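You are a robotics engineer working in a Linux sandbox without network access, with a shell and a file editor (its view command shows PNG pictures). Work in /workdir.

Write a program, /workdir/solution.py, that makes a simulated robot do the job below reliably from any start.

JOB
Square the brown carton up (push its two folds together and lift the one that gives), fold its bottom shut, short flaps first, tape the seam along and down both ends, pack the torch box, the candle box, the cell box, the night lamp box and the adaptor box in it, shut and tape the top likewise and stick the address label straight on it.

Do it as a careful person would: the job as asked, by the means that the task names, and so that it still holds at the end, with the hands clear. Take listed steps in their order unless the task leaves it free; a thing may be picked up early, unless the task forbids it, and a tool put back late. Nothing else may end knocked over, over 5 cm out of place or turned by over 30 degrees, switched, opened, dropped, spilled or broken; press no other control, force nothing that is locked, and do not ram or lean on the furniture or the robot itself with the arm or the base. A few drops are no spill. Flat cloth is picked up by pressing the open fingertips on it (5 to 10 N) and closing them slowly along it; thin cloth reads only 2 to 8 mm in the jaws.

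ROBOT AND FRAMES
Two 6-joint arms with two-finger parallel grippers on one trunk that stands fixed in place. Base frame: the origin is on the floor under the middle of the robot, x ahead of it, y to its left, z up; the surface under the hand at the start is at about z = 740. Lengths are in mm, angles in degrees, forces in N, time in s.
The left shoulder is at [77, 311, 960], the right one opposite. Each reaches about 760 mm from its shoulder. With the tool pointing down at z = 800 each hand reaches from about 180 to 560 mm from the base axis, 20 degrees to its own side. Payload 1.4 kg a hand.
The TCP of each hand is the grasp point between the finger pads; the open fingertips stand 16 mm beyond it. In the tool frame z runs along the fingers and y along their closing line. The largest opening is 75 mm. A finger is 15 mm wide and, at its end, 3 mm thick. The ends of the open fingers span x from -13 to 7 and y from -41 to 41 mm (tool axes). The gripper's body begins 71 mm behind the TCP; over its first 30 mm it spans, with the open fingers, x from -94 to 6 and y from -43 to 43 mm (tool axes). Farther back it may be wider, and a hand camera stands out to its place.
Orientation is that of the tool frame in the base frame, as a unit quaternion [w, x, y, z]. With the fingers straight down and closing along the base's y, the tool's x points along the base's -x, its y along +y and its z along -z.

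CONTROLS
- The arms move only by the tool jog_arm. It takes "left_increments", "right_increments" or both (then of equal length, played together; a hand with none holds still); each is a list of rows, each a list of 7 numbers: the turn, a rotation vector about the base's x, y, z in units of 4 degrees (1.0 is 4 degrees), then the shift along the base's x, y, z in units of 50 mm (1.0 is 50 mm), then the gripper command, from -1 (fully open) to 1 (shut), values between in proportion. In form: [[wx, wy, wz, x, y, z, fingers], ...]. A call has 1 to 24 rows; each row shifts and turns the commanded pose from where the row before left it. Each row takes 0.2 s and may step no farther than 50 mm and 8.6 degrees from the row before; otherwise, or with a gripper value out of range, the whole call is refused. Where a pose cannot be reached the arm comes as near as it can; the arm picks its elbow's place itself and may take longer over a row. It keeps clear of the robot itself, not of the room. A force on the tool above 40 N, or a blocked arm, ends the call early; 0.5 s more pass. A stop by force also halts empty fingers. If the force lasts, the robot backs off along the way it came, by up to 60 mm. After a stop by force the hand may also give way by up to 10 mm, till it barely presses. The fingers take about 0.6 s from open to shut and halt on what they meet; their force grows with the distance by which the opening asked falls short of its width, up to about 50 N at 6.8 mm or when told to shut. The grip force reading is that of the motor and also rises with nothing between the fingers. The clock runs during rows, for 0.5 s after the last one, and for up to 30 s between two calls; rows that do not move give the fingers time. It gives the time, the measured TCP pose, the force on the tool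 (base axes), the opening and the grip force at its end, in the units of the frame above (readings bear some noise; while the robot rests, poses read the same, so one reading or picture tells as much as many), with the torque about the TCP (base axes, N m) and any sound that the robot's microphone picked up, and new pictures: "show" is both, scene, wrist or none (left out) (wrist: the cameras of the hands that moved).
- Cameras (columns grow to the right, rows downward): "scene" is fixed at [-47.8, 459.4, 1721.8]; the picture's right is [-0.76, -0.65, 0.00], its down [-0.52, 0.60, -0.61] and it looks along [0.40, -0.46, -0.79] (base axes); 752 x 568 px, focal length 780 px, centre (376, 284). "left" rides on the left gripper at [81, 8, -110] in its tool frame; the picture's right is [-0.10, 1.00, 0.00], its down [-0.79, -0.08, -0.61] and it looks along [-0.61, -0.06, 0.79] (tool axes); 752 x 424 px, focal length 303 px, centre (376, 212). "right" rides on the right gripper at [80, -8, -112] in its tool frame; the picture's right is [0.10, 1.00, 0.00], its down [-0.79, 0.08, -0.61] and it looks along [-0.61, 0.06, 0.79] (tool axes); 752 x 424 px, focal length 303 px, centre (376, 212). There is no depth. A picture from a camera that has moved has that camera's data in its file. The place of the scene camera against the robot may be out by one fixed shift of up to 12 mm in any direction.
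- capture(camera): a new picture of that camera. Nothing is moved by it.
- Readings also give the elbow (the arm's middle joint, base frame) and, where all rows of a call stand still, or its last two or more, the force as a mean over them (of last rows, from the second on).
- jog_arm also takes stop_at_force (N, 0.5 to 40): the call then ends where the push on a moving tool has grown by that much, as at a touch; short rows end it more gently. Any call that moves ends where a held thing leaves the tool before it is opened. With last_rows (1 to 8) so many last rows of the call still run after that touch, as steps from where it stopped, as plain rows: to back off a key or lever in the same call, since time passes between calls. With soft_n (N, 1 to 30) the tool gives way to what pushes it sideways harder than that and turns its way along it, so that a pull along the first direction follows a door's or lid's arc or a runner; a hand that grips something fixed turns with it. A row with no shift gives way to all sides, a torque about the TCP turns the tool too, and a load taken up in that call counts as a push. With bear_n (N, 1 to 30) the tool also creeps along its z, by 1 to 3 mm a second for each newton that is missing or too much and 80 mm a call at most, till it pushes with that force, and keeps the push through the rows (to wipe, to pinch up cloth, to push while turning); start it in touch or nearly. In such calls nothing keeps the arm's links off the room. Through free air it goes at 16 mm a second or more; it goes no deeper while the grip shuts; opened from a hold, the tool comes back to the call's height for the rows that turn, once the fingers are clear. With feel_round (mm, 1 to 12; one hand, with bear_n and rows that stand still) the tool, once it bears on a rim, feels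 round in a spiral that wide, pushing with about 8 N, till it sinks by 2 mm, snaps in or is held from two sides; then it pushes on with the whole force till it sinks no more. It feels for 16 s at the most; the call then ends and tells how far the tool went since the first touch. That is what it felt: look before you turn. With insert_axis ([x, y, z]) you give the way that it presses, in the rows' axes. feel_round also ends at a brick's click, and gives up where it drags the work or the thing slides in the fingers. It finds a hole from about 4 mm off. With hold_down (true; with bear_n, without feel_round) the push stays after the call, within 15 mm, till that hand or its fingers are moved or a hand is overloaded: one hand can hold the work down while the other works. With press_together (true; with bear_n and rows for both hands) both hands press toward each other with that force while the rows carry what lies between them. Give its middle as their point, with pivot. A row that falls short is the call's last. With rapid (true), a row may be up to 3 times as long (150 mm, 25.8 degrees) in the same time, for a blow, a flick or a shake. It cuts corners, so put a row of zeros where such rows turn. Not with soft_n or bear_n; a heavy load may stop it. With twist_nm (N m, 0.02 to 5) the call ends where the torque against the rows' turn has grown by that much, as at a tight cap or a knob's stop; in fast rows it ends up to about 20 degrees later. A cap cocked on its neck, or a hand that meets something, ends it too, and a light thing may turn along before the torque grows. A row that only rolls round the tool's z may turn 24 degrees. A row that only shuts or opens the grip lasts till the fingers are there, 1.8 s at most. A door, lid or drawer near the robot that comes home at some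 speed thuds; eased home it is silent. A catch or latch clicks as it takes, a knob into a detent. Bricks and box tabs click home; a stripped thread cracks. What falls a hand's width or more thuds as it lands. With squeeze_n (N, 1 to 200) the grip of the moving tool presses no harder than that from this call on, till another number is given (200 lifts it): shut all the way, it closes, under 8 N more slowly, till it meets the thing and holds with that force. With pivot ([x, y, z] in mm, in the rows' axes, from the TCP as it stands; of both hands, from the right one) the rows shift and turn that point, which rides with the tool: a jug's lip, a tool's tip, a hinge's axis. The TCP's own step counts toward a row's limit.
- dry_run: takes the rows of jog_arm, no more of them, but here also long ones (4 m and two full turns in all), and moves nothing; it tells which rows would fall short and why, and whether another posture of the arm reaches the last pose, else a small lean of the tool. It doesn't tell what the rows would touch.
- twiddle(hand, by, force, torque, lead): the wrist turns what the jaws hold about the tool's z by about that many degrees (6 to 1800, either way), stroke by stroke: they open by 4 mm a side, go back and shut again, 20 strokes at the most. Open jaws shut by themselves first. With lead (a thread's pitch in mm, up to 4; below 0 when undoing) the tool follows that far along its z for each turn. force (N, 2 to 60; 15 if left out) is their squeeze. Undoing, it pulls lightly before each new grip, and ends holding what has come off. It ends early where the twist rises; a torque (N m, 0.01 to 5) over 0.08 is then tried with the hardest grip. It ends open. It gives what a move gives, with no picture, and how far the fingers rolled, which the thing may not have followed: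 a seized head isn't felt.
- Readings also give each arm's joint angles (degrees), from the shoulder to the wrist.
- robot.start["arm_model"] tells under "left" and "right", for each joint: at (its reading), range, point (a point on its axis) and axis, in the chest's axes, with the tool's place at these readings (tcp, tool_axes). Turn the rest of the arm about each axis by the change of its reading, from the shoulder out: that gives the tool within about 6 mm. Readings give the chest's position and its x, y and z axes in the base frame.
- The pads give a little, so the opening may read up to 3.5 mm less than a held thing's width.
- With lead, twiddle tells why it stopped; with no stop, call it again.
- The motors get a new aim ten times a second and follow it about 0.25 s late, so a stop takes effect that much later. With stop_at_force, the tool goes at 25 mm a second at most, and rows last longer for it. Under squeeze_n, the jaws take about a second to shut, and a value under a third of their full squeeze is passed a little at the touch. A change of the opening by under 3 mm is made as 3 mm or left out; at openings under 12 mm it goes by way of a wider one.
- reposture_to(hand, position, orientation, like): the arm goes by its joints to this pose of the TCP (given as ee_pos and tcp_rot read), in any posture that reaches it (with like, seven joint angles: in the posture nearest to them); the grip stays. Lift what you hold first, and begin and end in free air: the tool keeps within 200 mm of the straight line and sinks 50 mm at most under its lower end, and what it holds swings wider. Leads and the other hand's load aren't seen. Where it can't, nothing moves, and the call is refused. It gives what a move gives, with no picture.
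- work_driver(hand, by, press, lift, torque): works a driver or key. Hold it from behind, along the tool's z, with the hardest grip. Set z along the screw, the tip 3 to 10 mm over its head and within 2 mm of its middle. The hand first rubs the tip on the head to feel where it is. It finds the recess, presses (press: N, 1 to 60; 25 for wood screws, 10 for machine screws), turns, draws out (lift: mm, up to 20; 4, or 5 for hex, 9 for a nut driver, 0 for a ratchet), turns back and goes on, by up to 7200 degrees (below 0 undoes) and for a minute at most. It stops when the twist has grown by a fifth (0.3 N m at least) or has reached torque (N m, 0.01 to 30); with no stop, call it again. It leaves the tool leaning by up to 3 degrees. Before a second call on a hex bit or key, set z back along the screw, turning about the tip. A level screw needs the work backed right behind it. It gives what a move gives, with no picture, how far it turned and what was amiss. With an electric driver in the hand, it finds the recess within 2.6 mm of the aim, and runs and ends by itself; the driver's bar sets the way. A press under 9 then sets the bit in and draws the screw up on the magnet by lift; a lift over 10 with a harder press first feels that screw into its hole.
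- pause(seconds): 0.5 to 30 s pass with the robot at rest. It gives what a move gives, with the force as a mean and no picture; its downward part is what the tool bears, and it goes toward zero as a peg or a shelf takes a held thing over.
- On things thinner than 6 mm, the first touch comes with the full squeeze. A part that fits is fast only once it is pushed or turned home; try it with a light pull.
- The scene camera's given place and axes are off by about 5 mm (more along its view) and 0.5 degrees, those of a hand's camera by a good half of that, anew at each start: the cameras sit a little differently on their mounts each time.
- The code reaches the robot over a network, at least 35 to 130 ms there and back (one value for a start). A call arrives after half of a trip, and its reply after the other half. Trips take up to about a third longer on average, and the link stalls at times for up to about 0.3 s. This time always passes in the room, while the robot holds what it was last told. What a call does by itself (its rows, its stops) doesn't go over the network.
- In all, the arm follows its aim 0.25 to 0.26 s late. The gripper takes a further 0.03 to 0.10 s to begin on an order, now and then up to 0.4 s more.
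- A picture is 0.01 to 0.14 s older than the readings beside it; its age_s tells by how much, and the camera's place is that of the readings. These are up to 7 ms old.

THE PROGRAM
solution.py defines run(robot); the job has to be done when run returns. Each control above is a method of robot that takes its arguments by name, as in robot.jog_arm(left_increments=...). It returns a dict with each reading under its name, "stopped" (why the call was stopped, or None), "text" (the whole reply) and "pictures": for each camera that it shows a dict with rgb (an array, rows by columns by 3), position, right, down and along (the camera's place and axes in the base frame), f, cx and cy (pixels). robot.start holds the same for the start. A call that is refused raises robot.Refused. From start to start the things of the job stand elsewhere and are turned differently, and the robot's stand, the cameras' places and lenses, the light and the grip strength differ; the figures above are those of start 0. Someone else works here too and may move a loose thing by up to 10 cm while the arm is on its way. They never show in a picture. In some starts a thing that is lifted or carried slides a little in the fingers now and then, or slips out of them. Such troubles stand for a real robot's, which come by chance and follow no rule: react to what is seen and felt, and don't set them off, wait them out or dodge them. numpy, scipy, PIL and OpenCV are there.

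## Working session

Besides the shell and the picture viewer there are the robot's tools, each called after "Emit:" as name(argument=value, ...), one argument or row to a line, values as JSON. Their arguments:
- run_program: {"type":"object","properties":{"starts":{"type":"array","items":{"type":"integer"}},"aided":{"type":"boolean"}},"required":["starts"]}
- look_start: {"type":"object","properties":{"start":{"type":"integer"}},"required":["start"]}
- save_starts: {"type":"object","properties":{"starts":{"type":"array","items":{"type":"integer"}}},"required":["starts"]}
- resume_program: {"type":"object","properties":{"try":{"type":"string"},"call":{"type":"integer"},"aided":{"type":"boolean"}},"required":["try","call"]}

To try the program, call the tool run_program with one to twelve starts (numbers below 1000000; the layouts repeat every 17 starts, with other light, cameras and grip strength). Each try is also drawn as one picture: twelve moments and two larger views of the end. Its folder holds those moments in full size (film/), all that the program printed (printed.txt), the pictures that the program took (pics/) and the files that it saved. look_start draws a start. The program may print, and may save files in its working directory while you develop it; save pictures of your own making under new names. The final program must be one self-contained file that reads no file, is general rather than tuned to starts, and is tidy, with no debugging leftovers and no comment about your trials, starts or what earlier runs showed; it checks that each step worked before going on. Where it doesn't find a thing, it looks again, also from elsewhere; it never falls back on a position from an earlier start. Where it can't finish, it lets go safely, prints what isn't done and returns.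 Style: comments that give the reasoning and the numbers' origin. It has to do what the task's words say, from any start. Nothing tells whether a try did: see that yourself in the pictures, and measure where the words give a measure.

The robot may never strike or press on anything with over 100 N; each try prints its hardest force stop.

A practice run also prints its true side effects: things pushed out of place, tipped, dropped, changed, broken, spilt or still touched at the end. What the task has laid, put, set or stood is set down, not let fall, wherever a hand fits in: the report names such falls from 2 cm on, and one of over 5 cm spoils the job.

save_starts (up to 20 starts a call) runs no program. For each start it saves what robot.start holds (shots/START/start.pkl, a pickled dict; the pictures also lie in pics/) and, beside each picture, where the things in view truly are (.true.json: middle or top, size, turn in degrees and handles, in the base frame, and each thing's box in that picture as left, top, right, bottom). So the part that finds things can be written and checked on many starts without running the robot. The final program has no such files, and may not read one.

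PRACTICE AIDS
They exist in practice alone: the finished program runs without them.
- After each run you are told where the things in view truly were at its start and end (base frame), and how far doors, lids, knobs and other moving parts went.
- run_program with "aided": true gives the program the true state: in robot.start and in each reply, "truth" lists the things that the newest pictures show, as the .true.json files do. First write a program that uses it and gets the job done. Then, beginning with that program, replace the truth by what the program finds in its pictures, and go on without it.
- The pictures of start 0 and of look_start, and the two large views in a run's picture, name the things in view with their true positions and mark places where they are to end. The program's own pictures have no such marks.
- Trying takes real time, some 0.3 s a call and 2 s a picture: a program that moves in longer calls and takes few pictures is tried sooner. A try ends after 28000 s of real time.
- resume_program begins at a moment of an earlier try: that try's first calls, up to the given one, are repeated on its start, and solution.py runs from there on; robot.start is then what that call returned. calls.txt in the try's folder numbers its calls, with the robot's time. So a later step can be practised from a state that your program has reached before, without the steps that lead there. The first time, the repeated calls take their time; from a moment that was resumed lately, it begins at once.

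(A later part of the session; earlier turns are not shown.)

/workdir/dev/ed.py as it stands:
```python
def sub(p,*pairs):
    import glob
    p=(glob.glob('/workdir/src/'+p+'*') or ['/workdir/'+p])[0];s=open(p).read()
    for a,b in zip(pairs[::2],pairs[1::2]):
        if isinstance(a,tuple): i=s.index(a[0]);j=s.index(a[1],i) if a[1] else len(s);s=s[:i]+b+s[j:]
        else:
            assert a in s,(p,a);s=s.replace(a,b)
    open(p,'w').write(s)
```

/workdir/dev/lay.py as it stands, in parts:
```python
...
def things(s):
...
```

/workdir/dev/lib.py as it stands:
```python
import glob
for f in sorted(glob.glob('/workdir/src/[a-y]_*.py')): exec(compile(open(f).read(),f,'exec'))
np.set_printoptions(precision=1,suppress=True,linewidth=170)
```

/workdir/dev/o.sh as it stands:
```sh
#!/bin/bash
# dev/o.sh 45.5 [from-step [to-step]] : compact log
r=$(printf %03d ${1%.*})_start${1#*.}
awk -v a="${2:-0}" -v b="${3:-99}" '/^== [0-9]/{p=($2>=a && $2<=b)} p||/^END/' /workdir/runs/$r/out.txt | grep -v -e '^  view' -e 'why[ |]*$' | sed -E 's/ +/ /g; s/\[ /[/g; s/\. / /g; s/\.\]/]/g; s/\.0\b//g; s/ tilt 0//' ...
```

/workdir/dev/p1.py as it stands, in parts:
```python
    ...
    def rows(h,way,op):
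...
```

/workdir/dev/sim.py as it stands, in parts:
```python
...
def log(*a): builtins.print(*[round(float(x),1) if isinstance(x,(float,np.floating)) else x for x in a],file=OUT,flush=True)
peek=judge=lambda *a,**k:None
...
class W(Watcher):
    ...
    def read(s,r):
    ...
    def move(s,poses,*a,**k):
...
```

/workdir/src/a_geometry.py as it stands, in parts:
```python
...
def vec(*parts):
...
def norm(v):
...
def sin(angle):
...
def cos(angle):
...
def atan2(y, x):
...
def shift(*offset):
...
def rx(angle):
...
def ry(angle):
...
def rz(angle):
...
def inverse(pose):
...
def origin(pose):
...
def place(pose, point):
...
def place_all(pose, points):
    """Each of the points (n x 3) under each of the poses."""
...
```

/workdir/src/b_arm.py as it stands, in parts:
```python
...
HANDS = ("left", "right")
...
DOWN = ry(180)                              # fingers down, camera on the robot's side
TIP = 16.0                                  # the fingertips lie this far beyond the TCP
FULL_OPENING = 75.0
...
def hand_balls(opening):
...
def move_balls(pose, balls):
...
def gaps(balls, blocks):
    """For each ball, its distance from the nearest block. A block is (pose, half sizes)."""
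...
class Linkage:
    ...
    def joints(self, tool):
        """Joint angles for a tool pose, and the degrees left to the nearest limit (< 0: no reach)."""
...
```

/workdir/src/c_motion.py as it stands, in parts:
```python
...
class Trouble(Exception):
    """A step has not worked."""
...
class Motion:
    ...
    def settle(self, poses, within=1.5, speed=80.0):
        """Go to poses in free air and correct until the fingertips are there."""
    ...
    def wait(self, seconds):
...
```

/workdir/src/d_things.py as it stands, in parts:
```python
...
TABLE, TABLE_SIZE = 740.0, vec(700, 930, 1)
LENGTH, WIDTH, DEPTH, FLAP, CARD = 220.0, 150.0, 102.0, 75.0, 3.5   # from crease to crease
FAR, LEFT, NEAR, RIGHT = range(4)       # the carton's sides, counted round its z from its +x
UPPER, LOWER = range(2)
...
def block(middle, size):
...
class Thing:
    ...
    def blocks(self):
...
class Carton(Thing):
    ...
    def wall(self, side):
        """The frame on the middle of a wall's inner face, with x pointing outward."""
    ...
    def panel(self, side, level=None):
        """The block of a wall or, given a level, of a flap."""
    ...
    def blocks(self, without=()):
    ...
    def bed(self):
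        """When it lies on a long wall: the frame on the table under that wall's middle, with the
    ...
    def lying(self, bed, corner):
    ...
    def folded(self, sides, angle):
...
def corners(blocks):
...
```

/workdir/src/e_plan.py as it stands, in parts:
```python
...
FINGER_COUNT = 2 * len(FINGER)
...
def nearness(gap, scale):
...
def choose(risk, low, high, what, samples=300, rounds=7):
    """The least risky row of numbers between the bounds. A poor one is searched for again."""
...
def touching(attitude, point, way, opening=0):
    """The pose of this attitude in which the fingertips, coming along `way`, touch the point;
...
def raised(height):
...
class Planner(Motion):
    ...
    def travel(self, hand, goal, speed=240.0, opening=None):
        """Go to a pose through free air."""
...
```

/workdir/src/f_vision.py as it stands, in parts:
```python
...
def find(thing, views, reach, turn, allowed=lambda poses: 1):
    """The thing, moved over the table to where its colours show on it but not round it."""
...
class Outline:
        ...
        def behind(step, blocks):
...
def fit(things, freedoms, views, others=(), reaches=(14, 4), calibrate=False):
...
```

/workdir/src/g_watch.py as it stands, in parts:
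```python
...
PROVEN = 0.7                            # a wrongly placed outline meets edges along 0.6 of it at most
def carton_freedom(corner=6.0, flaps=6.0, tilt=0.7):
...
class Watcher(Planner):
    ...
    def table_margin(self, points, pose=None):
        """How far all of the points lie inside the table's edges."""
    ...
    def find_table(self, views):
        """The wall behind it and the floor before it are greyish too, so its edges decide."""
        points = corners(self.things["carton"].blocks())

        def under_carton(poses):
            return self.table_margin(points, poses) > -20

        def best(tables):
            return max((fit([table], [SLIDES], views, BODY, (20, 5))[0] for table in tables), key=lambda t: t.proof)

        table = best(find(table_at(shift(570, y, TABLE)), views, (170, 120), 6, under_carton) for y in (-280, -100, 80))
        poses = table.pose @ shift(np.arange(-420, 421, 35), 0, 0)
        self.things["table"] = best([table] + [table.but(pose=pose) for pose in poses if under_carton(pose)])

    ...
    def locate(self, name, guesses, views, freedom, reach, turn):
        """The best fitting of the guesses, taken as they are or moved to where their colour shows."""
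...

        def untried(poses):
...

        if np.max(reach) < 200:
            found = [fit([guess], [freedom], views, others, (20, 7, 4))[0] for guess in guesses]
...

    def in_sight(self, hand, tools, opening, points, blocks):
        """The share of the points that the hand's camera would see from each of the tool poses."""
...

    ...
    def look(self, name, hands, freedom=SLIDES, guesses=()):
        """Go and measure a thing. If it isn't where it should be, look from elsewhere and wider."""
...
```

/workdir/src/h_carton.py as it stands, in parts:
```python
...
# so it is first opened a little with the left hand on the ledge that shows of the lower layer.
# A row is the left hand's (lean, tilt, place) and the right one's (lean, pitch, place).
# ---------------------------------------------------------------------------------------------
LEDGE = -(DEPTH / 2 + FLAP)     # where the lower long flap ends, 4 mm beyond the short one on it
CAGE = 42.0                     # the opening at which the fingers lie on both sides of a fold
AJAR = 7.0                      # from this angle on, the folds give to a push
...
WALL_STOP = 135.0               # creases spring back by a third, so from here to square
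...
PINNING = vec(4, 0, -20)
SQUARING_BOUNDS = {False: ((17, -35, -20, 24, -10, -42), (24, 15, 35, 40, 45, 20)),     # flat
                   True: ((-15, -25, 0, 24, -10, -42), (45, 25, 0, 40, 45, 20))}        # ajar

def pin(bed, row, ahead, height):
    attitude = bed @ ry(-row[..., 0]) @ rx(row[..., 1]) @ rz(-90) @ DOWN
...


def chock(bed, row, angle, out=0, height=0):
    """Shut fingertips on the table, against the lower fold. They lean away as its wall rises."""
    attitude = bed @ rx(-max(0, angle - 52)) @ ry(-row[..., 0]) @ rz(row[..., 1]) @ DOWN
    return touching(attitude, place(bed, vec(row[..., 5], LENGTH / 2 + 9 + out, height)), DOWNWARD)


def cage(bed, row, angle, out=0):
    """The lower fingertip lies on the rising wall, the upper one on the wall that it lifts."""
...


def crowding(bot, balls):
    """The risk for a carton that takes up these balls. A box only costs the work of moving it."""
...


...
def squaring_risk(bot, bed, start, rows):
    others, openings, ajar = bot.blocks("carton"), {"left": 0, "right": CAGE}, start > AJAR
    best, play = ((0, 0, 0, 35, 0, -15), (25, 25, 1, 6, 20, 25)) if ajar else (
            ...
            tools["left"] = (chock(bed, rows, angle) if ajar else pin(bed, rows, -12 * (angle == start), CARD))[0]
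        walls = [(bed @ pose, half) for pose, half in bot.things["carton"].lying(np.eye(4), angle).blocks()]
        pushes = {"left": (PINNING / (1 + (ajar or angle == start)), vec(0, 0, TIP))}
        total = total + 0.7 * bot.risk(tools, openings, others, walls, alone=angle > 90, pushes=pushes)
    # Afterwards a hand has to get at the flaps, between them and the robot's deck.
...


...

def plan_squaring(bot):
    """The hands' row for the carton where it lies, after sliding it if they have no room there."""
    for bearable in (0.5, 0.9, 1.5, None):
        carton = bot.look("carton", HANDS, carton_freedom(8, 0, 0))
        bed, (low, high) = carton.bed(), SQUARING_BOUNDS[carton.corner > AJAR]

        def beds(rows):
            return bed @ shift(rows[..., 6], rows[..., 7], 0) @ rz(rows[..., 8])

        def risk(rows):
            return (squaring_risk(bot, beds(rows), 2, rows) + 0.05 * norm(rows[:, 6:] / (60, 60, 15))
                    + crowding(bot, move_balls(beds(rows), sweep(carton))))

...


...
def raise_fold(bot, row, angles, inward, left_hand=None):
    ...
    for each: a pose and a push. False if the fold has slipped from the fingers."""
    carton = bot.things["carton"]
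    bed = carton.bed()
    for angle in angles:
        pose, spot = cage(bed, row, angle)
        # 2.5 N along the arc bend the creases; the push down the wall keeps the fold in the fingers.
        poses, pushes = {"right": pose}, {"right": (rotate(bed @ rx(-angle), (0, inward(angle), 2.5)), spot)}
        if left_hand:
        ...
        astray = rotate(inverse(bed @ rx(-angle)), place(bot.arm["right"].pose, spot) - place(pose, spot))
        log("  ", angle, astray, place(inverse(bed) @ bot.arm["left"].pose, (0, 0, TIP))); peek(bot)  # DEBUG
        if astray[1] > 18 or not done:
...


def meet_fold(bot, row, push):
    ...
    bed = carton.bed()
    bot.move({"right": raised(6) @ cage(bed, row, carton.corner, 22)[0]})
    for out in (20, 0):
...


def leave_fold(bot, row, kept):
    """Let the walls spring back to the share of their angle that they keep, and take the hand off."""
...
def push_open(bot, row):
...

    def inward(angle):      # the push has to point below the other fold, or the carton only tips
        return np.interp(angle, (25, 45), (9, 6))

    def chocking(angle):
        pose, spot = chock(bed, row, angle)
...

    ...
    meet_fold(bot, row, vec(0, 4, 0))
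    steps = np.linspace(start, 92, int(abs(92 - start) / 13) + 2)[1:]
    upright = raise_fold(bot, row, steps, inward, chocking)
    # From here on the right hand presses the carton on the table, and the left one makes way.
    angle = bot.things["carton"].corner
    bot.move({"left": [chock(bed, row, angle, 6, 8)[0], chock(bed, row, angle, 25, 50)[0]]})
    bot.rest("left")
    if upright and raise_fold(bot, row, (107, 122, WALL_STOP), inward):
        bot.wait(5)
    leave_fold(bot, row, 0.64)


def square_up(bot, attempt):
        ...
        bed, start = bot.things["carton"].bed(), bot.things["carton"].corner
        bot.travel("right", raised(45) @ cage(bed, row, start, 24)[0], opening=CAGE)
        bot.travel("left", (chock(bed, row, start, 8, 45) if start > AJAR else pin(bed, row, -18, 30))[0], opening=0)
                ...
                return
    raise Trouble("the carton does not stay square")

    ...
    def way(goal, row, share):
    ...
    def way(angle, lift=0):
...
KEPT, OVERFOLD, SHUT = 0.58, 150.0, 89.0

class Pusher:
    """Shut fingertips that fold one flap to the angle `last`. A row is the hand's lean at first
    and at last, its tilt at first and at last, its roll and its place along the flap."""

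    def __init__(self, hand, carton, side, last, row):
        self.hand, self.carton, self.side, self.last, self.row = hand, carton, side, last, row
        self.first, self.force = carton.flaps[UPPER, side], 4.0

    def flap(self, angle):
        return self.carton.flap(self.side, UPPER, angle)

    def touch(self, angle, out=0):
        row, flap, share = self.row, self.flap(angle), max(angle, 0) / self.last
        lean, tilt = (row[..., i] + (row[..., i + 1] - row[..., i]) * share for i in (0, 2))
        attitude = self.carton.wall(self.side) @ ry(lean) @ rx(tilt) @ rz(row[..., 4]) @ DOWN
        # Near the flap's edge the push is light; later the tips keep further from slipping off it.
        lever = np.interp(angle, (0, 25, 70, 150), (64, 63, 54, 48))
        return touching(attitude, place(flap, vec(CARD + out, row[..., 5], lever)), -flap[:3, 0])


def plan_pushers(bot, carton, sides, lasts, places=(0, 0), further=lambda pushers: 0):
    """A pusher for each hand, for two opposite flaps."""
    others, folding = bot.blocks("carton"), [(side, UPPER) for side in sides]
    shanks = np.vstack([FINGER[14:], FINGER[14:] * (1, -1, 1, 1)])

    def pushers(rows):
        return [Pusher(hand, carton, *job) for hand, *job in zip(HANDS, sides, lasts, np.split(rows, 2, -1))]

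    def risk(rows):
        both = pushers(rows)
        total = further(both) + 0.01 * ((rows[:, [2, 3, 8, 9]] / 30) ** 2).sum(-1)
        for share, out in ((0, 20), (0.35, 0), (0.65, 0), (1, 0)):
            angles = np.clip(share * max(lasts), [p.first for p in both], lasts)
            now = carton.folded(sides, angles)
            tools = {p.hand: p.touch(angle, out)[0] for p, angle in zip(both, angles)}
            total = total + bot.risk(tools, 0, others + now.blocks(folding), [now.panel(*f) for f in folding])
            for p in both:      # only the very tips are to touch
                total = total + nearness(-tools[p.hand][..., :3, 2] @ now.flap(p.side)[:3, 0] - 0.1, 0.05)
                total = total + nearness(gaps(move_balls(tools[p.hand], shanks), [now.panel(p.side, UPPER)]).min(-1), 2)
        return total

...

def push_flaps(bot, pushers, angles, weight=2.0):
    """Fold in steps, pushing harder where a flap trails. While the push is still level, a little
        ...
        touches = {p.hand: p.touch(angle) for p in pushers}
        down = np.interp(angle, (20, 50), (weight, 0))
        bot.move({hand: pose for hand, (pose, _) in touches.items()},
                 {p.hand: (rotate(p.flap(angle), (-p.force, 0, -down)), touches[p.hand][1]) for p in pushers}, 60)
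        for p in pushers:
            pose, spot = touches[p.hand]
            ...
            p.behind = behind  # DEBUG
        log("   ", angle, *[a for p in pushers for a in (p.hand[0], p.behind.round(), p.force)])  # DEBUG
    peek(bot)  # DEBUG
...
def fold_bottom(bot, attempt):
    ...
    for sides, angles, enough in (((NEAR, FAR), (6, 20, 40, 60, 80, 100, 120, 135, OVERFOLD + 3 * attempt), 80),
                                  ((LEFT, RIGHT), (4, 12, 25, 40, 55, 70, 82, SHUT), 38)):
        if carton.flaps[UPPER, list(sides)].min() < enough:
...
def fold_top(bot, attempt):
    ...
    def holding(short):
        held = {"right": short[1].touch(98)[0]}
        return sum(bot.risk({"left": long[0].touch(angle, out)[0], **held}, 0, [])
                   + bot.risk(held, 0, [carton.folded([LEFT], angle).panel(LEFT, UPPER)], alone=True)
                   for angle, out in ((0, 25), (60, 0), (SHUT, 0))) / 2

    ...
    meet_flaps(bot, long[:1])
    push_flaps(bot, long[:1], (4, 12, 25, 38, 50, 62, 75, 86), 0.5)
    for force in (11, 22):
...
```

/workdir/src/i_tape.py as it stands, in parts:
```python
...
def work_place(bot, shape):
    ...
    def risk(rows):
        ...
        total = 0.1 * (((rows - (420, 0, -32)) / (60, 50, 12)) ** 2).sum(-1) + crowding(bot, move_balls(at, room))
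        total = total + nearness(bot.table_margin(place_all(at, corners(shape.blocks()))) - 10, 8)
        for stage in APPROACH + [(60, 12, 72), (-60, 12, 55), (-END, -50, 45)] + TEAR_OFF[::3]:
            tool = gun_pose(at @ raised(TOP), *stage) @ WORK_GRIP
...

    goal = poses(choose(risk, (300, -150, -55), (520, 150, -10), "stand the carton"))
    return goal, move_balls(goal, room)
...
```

```bash
cd /workdir; export OMP_NUM_THREADS=1 OPENBLAS_NUM_THREADS=1
cat > /tmp/e.py <<'E'
exec(open('/workdir/dev/ed.py').read())
sub('g_','''        def under_carton(poses):
            return self.table_margin(points, poses) > -20''','''        def possible(poses):    # under the carton, and in front of the robot's foot
            return (self.table_margin(points, poses) > -20) & (origin(poses)[..., 0] - TABLE_SIZE[0] / 2 > 90)''',
'6, under_carton)','6, possible)','if under_carton(pose)','if possible(pose)',
('        if np.max(reach) < 200:','    def in_sight('),'''        def proof():
            return max([thing.proof for thing in found], default=0)

        for guess in guesses:
            if np.max(reach) < 200 and proof() < 0.85:
                found += fit([guess], [freedom], views, others, (20, 7, 4))
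        for enough in (0.85, 0.75, PROVEN, PROVEN):
            spots = []
            for guess in guesses:
                if proof() < enough:
                    rough = find(guess, views, reach, turn, untried)
                    found += fit([rough], [freedom], views, others, (30, 10, 4))
                    spots.append(block(origin(rough.pose), (30, 30, 30)))
            tried += spots
        return max(found, key=lambda thing: thing.proof)

''')
sub('h_',('def cage(','def crowding('),'''def cage_width(angle):
    """The fingers open with the fold; held still, they would wedge on it."""
    return min(norm(vec(CAGE[1] - CAGE[0] * cos(max(angle, 55)), CAGE[0] * sin(max(angle, 55)))), FULL_OPENING)


def cage(bed, row, angle, out=0):
    """The lower finger lies on the rising wall, the upper one on the wall that it lifts."""
    pitch, along, steep = row[..., 3], row[..., 4], max(angle, 55)
    lean = atan2(CAGE[0] * sin(steep), CAGE[1] - CAGE[0] * cos(steep))
    point = vec(along, CAGE[0] * cos(steep) - LENGTH / 2 - (WIDTH + out) * cos(angle),
                max(0, 2 * CARD + (WIDTH + out) * sin(angle) - CAGE[0] * sin(steep)))
    spot = vec(10 * np.tanh(pitch / 5) - 3, -cage_width(angle) / 2, TIP)
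    return bed @ shift(point) @ rx(lean) @ ry(-pitch) @ DOWN @ shift(-spot), spot


''',
"and the right one's (lean, pitch, place).","and the right one's (pitch, place).",
'CAGE = 42.0                     # the opening at which the fingers lie on both sides of a fold',
'CAGE = 29.5, 51.0               # how far from the fold the fingertips lie on its two walls',
('SQUARING_BOUNDS = ','def pin('),'''SQUARING_BOUNDS = {False: ((17, -35, -20, -10, -42), (24, 15, 35, 45, 20)),     # flat
                   True: ((-15, -25, 0, -10, -42), (45, 25, 0, 45, 20))}        # ajar


''','rx(-max(0, angle - 52))','rx(-max(0, angle - 58))','vec(row[..., 5], LENGTH / 2 + 9','vec(row[..., 4], LENGTH / 2 + 9',
('    others, openings, ajar =','        walls = ['),'''    others, ajar = bot.blocks("carton"), start > AJAR
    best, play = ((0, 0, 0, 0, -15), (25, 25, 1, 20, 25)) if ajar else ((17, 0, 20, 0, -35), (2, 15, 20, 20, 20))
    total = 0.02 * (((rows[:, :5] - best) / play) ** 2).sum(-1)
    for angle in (start, 50, 100, WALL_STOP) if ajar else (start, 25):
        tools, openings = {"right": cage(bed, rows, angle, 22 * (angle == start))[0]}, {"left": 0, "right": cage_width(angle)}
        if angle <= 100:
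            tools["left"] = (chock(bed, rows, angle) if ajar else pin(bed, rows, -12 * (angle == start), CARD))[0]
''','alone=angle > 90','alone=angle > 100',
'bed @ shift(rows[..., 6], rows[..., 7], 0) @ rz(rows[..., 8])','bed @ shift(rows[..., 5], rows[..., 6], 0) @ rz(rows[..., 7])','norm(rows[:, 6:] / (60','norm(rows[:, 5:] / (60',
'''        pose, spot = cage(bed, row, angle)
''','''        pose, spot = cage(bed, row, angle)
        bot.arm["right"].opening = cage_width(angle - 5)
''','log("  ", angle, astray, place(inverse(bed) @ bot.arm["left"].pose, (0, 0, TIP))); peek(bot)','log("  ", round(angle), astray.round(), bot.arm["right"].width); angle == angles[-1] and peek(bot)',
'''    bot.move({"right": raised(6) @ cage(''','''    bot.fingers("right", cage_width(carton.corner), squeeze=14, rows=1)     # so that the fold can open them
    bot.move({"right": raised(6) @ cage(''',
'''    def inward(angle):      # the push has to point below the other fold, or the carton only tips
        return np.interp(angle, (25, 45), (9, 6))''','''    def inward(angle):
        """At first the push has to point below the other fold, or the carton only tips. Once the
        wall is upright, it presses the carton on the table and frees the left hand."""
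        return np.interp(angle, (25, 45, 75, 100, 112, WALL_STOP), (9, 6, 6, 12, 9, 3.5))''',
'np.linspace(start, 92, int(abs(92 - start) / 13) + 2)','np.linspace(start, 100, int(abs(100 - start) / 13) + 2)',
'    # From here on the right hand presses the carton on the table, and the left one makes way.\n','',
'''(107, 122, WALL_STOP), inward):
        bot.wait(5)''','''(112, 124, WALL_STOP), inward):
        bot.wait(8)''','leave_fold(bot, row, 0.64)','leave_fold(bot, row, 0.68 if upright else 0.5)',
'24)[0], opening=CAGE)','24)[0], opening=cage_width(start))',
('        carton = bot.things["carton"]\n        if carton.corner > 70:','    raise Trouble("the carton does not stay'),'''        if bot.things["carton"].corner > 70 and look_at_lying(bot).corner > 80:
            return
''','bot.look("carton", HANDS, carton_freedom(8, 0, 0))','look_at_lying(bot)',
'def plan_squaring(','''def look_at_lying(bot):
    carton = bot.things["carton"]
    guesses = [carton.lying(carton.bed(), angle) for angle in (2, 20, 40, 60, 85)]
    return bot.look("carton", HANDS, carton_freedom(15, 0, 0), guesses)


def plan_squaring(''',
('class Pusher:','def push_flaps('),'''class Pusher:
    """A hand that folds one flap to the angle `last`. Its fingers straddle the flap and the outer
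    one pushes with its pad: on the slippery back of a finger, the tube would slide and fold flat.
    They shut once they are above the flap. A row is the hand's lean at first and at last, its tilt
    at first and at last, its roll (below 0 for the other finger) and its place along the flap."""

    def __init__(self, hand, carton, side, last, row):
        self.hand, self.carton, self.side, self.last, self.row = hand, carton, side, last, row
        self.first, self.force = carton.flaps[UPPER, side], 4.0
        self.open_to = 80 if side in (FAR, NEAR) else 60

    def flap(self, angle):
        return self.carton.flap(self.side, UPPER, angle)

    def opening(self, angle):
        return 34 * (angle <= self.open_to)

    def touch(self, angle, out=0):
        row, flap, share = self.row, self.flap(angle), max(angle, 0) / self.last
        lean, tilt = (row[..., i] + (row[..., i + 1] - row[..., i]) * share for i in (0, 2))
        finger = np.sign(row[..., 4])
        attitude = self.carton.wall(self.side) @ ry(lean) @ rx(tilt) @ rz(row[..., 4] + 78 * finger) @ DOWN
        # Near the flap's edge the push is light; later the tips keep further from slipping off it.
        lever = np.interp(angle, (0, 50, 80, 150), (62, 60, 54, 48))
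        pose, spot = touching(attitude, place(flap, vec(CARD + out, row[..., 5], lever)), -flap[:3, 0])
        inward = vec(0, finger * self.opening(angle) / 2, 0)
        return pose @ shift(inward), spot - inward


def plan_pushers(bot, carton, sides, lasts, places=(0, 0), further=lambda pushers: 0):
    """A pusher for each hand, for two opposite flaps."""
    others, folding = bot.blocks("carton"), [(side, UPPER) for side in sides]

    def pushers(rows):
        return [Pusher(hand, carton, *job) for hand, *job in zip(HANDS, sides, lasts, np.split(rows, 2, -1))]

    def risk(rows):
        both = pushers(rows)
        total = further(both) + 0.03 * ((rows[:, [2, 3, 8, 9]] / (20, 40, 20, 40)) ** 2).sum(-1)
        for stage in (-90, both[0].open_to, both[0].open_to + 12, 180):
            angles = np.clip(stage, [p.first for p in both], lasts)
            now, openings = carton.folded(sides, angles), {p.hand: p.opening(a) for p, a in zip(both, angles)}
            tools = {p.hand: p.touch(angle, 12 * (stage < 0))[0] for p, angle in zip(both, angles)}
            pushes = {p.hand: (-6 * now.flap(p.side)[:3, 0], vec(0, 0, TIP)) for p in both if stage > 0}
            total = total + bot.risk(tools, openings, others + now.blocks(folding), [now.panel(*f) for f in folding],
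                                     pushes=pushes)
            for p in both:      # only the very tips are to touch, and the inner one not at all
                tool, flap = tools[p.hand], now.flap(p.side)
                fingers = hand_balls(openings[p.hand])[:FINGER_COUNT]
                shanks = move_balls(tool, fingers[fingers[:, 2] < -10])
                total = total + nearness(gaps(shanks, [now.panel(p.side, UPPER)]).min(-1), 2)
                if not openings[p.hand]:
                    total = total + nearness(np.minimum(tool[..., :3, 2] @ flap[:3, 2], -tool[..., :3, 2] @ flap[:3, 0]) - 0.1, 0.05)
        return total

    low, high = ([value for at in places for value in (*bounds, at + play)]
                 for bounds, play in (((0, -25, -35, -40, -24), -3), ((28, 50, 35, 40, 24), 3)))
    return pushers(choose(risk, low, high, "fold the flaps", 900, 14))


def meet_flaps(bot, pushers):
    for p in pushers:
        bot.travel(p.hand, raised(35) @ p.touch(p.first, 12)[0], opening=p.opening(p.first))
    bot.move({p.hand: p.touch(p.first, 12)[0] for p in pushers}, learn=0.9)
    bot.settle({p.hand: p.touch(p.first, 2)[0] for p in pushers}, 2.5)


''',
'''        down = np.interp(angle, (20, 50), (weight, 0))
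''','''        down = np.interp(angle, (20, 50), (weight, 0))
        for p in pushers:
            bot.arm[p.hand].opening = p.opening(angle)
''','''p.behind.round(), p.force)])''','''p.behind.round(), p.force)]); 18 < angle < 45 and peek(bot)''',
'(4, 12, 25, 40, 55, 70, 82, SHUT)','(4, 12, 25, 42, 60, 72, 82, SHUT)',
'''bot.risk({"left": long[0].touch(angle, out)[0], **held}, 0, [])''','''bot.risk({"left": long[0].touch(angle, out)[0], **held}, {"left": long[0].opening(angle), "right": 0}, [])''','((0, 25), (60, 0), (SHUT, 0))','((0, 12), (60, 0), (SHUT, 0))')
s=open('/workdir/src/h_carton.py').read().replace('(4, 12, 25, 38, 50, 62, 75,','(4, 12, 25, 38, 50, 60, 74,');open('/workdir/src/h_carton.py','w').write(s)
E
python /tmp/e.py; time timeout 550 python dev/sim.py 5,16 --over 3
```

```text
16 2 folding its bottom: no room to fold the flaps sim 126s calls 62 pics 14 cpu 18s 
     stand the carton  risk 0.48 (| | | | | | | |) 
     reach the adaptor box  risk 0.47 (risk150:184 | | | | |) 
     stand the carton  risk 0.32 ( carry the carton [ 17.7 -32.3   0.9  14.   11.4] risk 0.02) 
     fold the flaps  risk 175.37 (| | joint:-15 refusal2:-6 | | palm:6 | | palm:3 risk0.05:0 | palm:-3 | finger:5 palm:-)
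5 ok sim 692s calls 375 pics 105 cpu 65s 
     fold the flaps  risk 3.94 (| | | | | | | palm:-2 | joint:4 finger:4 palm:-0 risk2:2) 
     !! IK leave_flaps 480 right [ 25.2  55.   22.5  87.5  65.1 -38.3] 0.5 
     turn the carton over  risk 0.39 (K tip_over 354 left [ 17.8  69.2  13.8  58.6  34.9 -17.2] -7.8) 
     !! IK tip_over 354 left [ 17.8  69.2  13.8  58.6  34.9 -17.2] -7.8 
     pack the torch box  risk 0.45 (| | finger:3 | joint:-3 | palm:7 | joint:6 | | | | | |) 
     pack the candle box  risk 0.50 (| | finger:3 palm:9 | joint:1 | palm:6 | joint:6 | palm:6 | | | | |) 
     pack the cell box  risk 0.49 (| | palm:6 | | | | | | | | |) 
     fold the flaps  risk 0.50 (| | | | | | | | | | | | | | | | palm:7 |)
real	1m5.912s
user	1m20.390s
sys	0m2.608s
```

```bash
cd /workdir; export OMP_NUM_THREADS=1 OPENBLAS_NUM_THREADS=1; cat > /tmp/e.py <<'E'
exec(open('/workdir/dev/ed.py').read())
sub('h_',('    They shut once they are above','    def __init__(self, hand, carton'),'''    Above the flap they shut, and roll so that the palm fits between the other flaps. A row is the
    hand's lean, tilt and roll, each at first and at last, and its place along the flap. A first
    roll below 0 means the other finger."""

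''','''        self.open_to = 80 if side in (FAR, NEAR) else 60
''','','angle <= self.open_to','angle <= 60',
'''        attitude = self.carton.wall(self.side) @ ry(lean) @ rx(tilt) @ rz(row[..., 4] + 78 * finger) @ DOWN''',
'''        roll = 78 * finger + row[..., 4] + row[..., 5] * np.interp(angle, (60, min(self.last, 115)), (0, 1))
        attitude = self.carton.wall(self.side) @ ry(lean) @ rx(tilt) @ rz(roll) @ DOWN''',
'vec(CARD + out, row[..., 5], lever)','vec(CARD + out, row[..., 6], lever)',
'0.03 * ((rows[:, [2, 3, 8, 9]] / (20, 40, 20, 40)) ** 2).sum(-1)','0.03 * ((rows / ((40, 90, 20, 40, 90, 120, 900) * 2)) ** 2).sum(-1)',
'for stage in (-90, both[0].open_to, both[0].open_to + 12, 180):','for stage in (-90, 60, 74, 105, 180)[:4 + (max(lasts) > 105)]:',
'(((0, -25, -35, -40, -24), -3), ((28, 50, 35, 40, 24), 3))','(((-5, -25, -40, -40, -24, -100), -3), ((28, 50, 40, 40, 24, 100), 3))',
'''                    total = total + nearness(np.minimum(tool[..., :3, 2] @ flap[:3, 2], -tool[..., :3, 2] @ flap[:3, 0]) - 0.1, 0.05)''',
'''                    total = total + nearness(-tool[..., :3, 2] @ flap[:3, 0] - 0.1, 0.05)
                if stage == 74:     # the inner finger comes in over the flap's edge
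                    total = total + nearness(np.sign(p.row[:, 4]) * (tool[..., :3, 1] @ flap[:3, 0]) + 0.05, 0.05)''')
sub('i_','''place_all(at, corners(shape.blocks()))) - 10, 8)
''','''place_all(at, 0.7 * corners(shape.blocks()))), 6)
        for hand, tool in (("right", shift(105, 0, 125) @ rx(30)), ("left", shift(45, 0, 0) @ ry(-25))):
            total = total + 0.3 * nearness(bot.arm[hand].joints(at @ tool @ DOWN)[1] + 90 * (on_flaps and hand == "left"), 10)
''','(300, -150, -55)','(300, -150, -60)')
E
python /tmp/e.py; time timeout 550 python dev/sim.py 5,16 --over 3; grep -h "fold the flaps\|stand the" /tmp/sim_5.txt /tmp/sim_16.txt
```

```text
5 ok sim 704s calls 375 pics 105 cpu 46s 
     fold the flaps  risk 1.24 (| | | | | | risk0.05:0 | | palm:9 | | palm:9 risk2:4) 
     turn the carton over  risk 0.38 (K tip_over 354 left [ 18.1  68.8  13.8  59.7  36.1 -17.3] -7.7) 
     !! IK tip_over 354 left [ 18.1  68.8  13.8  59.7  36.1 -17.3] -7.7 
     pack the torch box  risk 0.44 (| | finger:3 palm:9 | joint:-3 | palm:7 | joint:6 | | | | | |) 
     pack the candle box  risk 0.50 (| | finger:3 palm:9 | joint:1 | palm:6 | joint:6 | palm:5 | | | | |) 
     pack the cell box  risk 0.49 (| | palm:6 | | | | | | | | |) 
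     fold the flaps  risk 0.49 (| | | | | | finger:3 | | | | | | | | | | | | |) 
     !! IK leave_flaps 483 left [23.5 64.3 18.4 83.9 54.5  8.2] -1.6
16 ok sim 744s calls 400 pics 109 cpu 58s 
     fold the flaps  risk 2.44 (| | joint:6 | | | | risk0.05:0 risk0.05:0 | | palm:7 | | finger:4 palm:7 risk2:2 risk0) 
     !! IK leave_flaps 483 right [ 24.2  57.5  19.4  82.6  62.6 -31.4] -0.6 
     !! IK settle 152 right [-24.4  84.8  13.8  81.5  90.  -26.8] -6.5 
     !! IK settle 152 right [-24.4  84.8  13.8  81.5  90.  -26.8] -6.5 
     !! IK settle 152 right [-24.4  84.8  13.8  81.5  90.  -26.8] -6.5 
     !! IK settle 152 right [-24.4  84.8  13.8  81.5  90.  -26.8] -6.5 
     !! IK pick_gun 70 right [-24.4  79.8  13.8  86.4  90.  -26.8] -8.5 
     turn the carton over  risk 2.01 (| | | | | finger:-3 |) 
     !! IK tip_over 354 left [ 19.4  68.4  13.8  54.6  46.2 -15.4] -7.5 
     pack the torch box  risk 0.47 (| | finger:3 palm:8 | joint:-3 | palm:6 | joint:5 | | | | | |) 
     pack the candle box  risk 0.60 (| | finger:3 palm:7 | joint:1 | palm:5 | joint:6 | palm:7 | | | | joint:3 |) 
     pack the cell box  risk 1.16 (| | joint:6 palm:1 | | joint:2 | | | | | | |) 
     pack the night lamp box  risk 0.50 (| | finger:4 palm:5 | | | | | | | | |) 
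     reach the adaptor box  risk 0.59 (risk150:211 | | | | |) 
     pack the adaptor box  risk 0.54 (| arm:14 | finger:3 | joint:3 | | joint:5 | | | | | |) 
     fold the flaps  risk 0.48 (| | | | | | finger:4 | | | | | | | | | | | | |) 
     !! IK put_gun 85 right [-22.9  77.5  13.8  88.7  90.  -25.4] -7.6
  plan stand the carton [430.8 -11.  -34.4] risk 0.05
  plan stand the carton [432.4 -13.2 -34.3] risk 0.05
  plan fold the flaps [28.  16.4 12.5  3.5  2.3 84.   1.1 19.1 14.7 40.  18.4  0.  43.3 -2.8] risk 1.24
  plan fold the flaps [ -3.4  50.  -24.3 -24.4  -1.3  12.9  -1.4  26.4  50.   11.7  11.7  24.   58.6  -1.1] risk 0.29
  plan stand the carton [440.4  -9.8 -37.2] risk 0.07
  plan fold the flaps [ 10.   50.  -20.9 -17.3  -0.1 -47.8 -13.2  19.2  31.1  12.2  27.7  -7.7 -47.7   7.1] risk 0.19
  plan fold the flaps [ 27.9  12.2  -4.   14.4 -24.  -82.4  18.6  -4.5  33.8  14.5  25.4  16.2  -8.3 -20.7] risk 0.49
  plan stand the carton [461.4   0.7 -38.2] risk 0.17
  plan stand the carton [459.7   2.1 -37.8] risk 0.16
  plan fold the flaps [ 27.6  12.2   3.9  -8.7 -24.  -72.9   1.9  16.   16.6  40.   22.7   9.4  27.7   1.2] risk 2.44
  plan fold the flaps [ 21.2  36.8 -27.3 -40.  -23.7  32.2   1.6  22.7  50.    6.5  22.6   0.2  20.8   3. ] risk 0.24
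  plan stand the carton [468.4   4.1 -36.3] risk 0.12
  plan fold the flaps [ 26.3  50.  -27.2 -21.6  -0.4  -6.4 -13.1  28.   44.7   9.5  29.7  13.5   9.4   8.6] risk 0.19
  plan fold the flaps [ 27.8  11.6  -4.4  13.8 -24.  -84.9  20.   16.6  25.2  31.5  24.4  13.8   0.9 -21.5] risk 0.48
real	0m58.561s
user	1m40.503s
sys	0m2.842s
```

```bash
cd /workdir && wc src/*.py
```

```text
   130    459   3764 src/a_geometry.py
   122    894   6162 src/b_arm.py
   171    876   7879 src/c_motion.py
   175   1126   8188 src/d_things.py
   185   1122   9240 src/e_plan.py
   289   2080  16329 src/f_vision.py
   208   1391  11681 src/g_watch.py
   538   3797  28901 src/h_carton.py
   234   1361  11363 src/i_tape.py
   138    862   6549 src/j_pack.py
    60    392   3066 src/k_label.py
    54    239   2371 src/z_run.py
  2304  14599 115493 total
```

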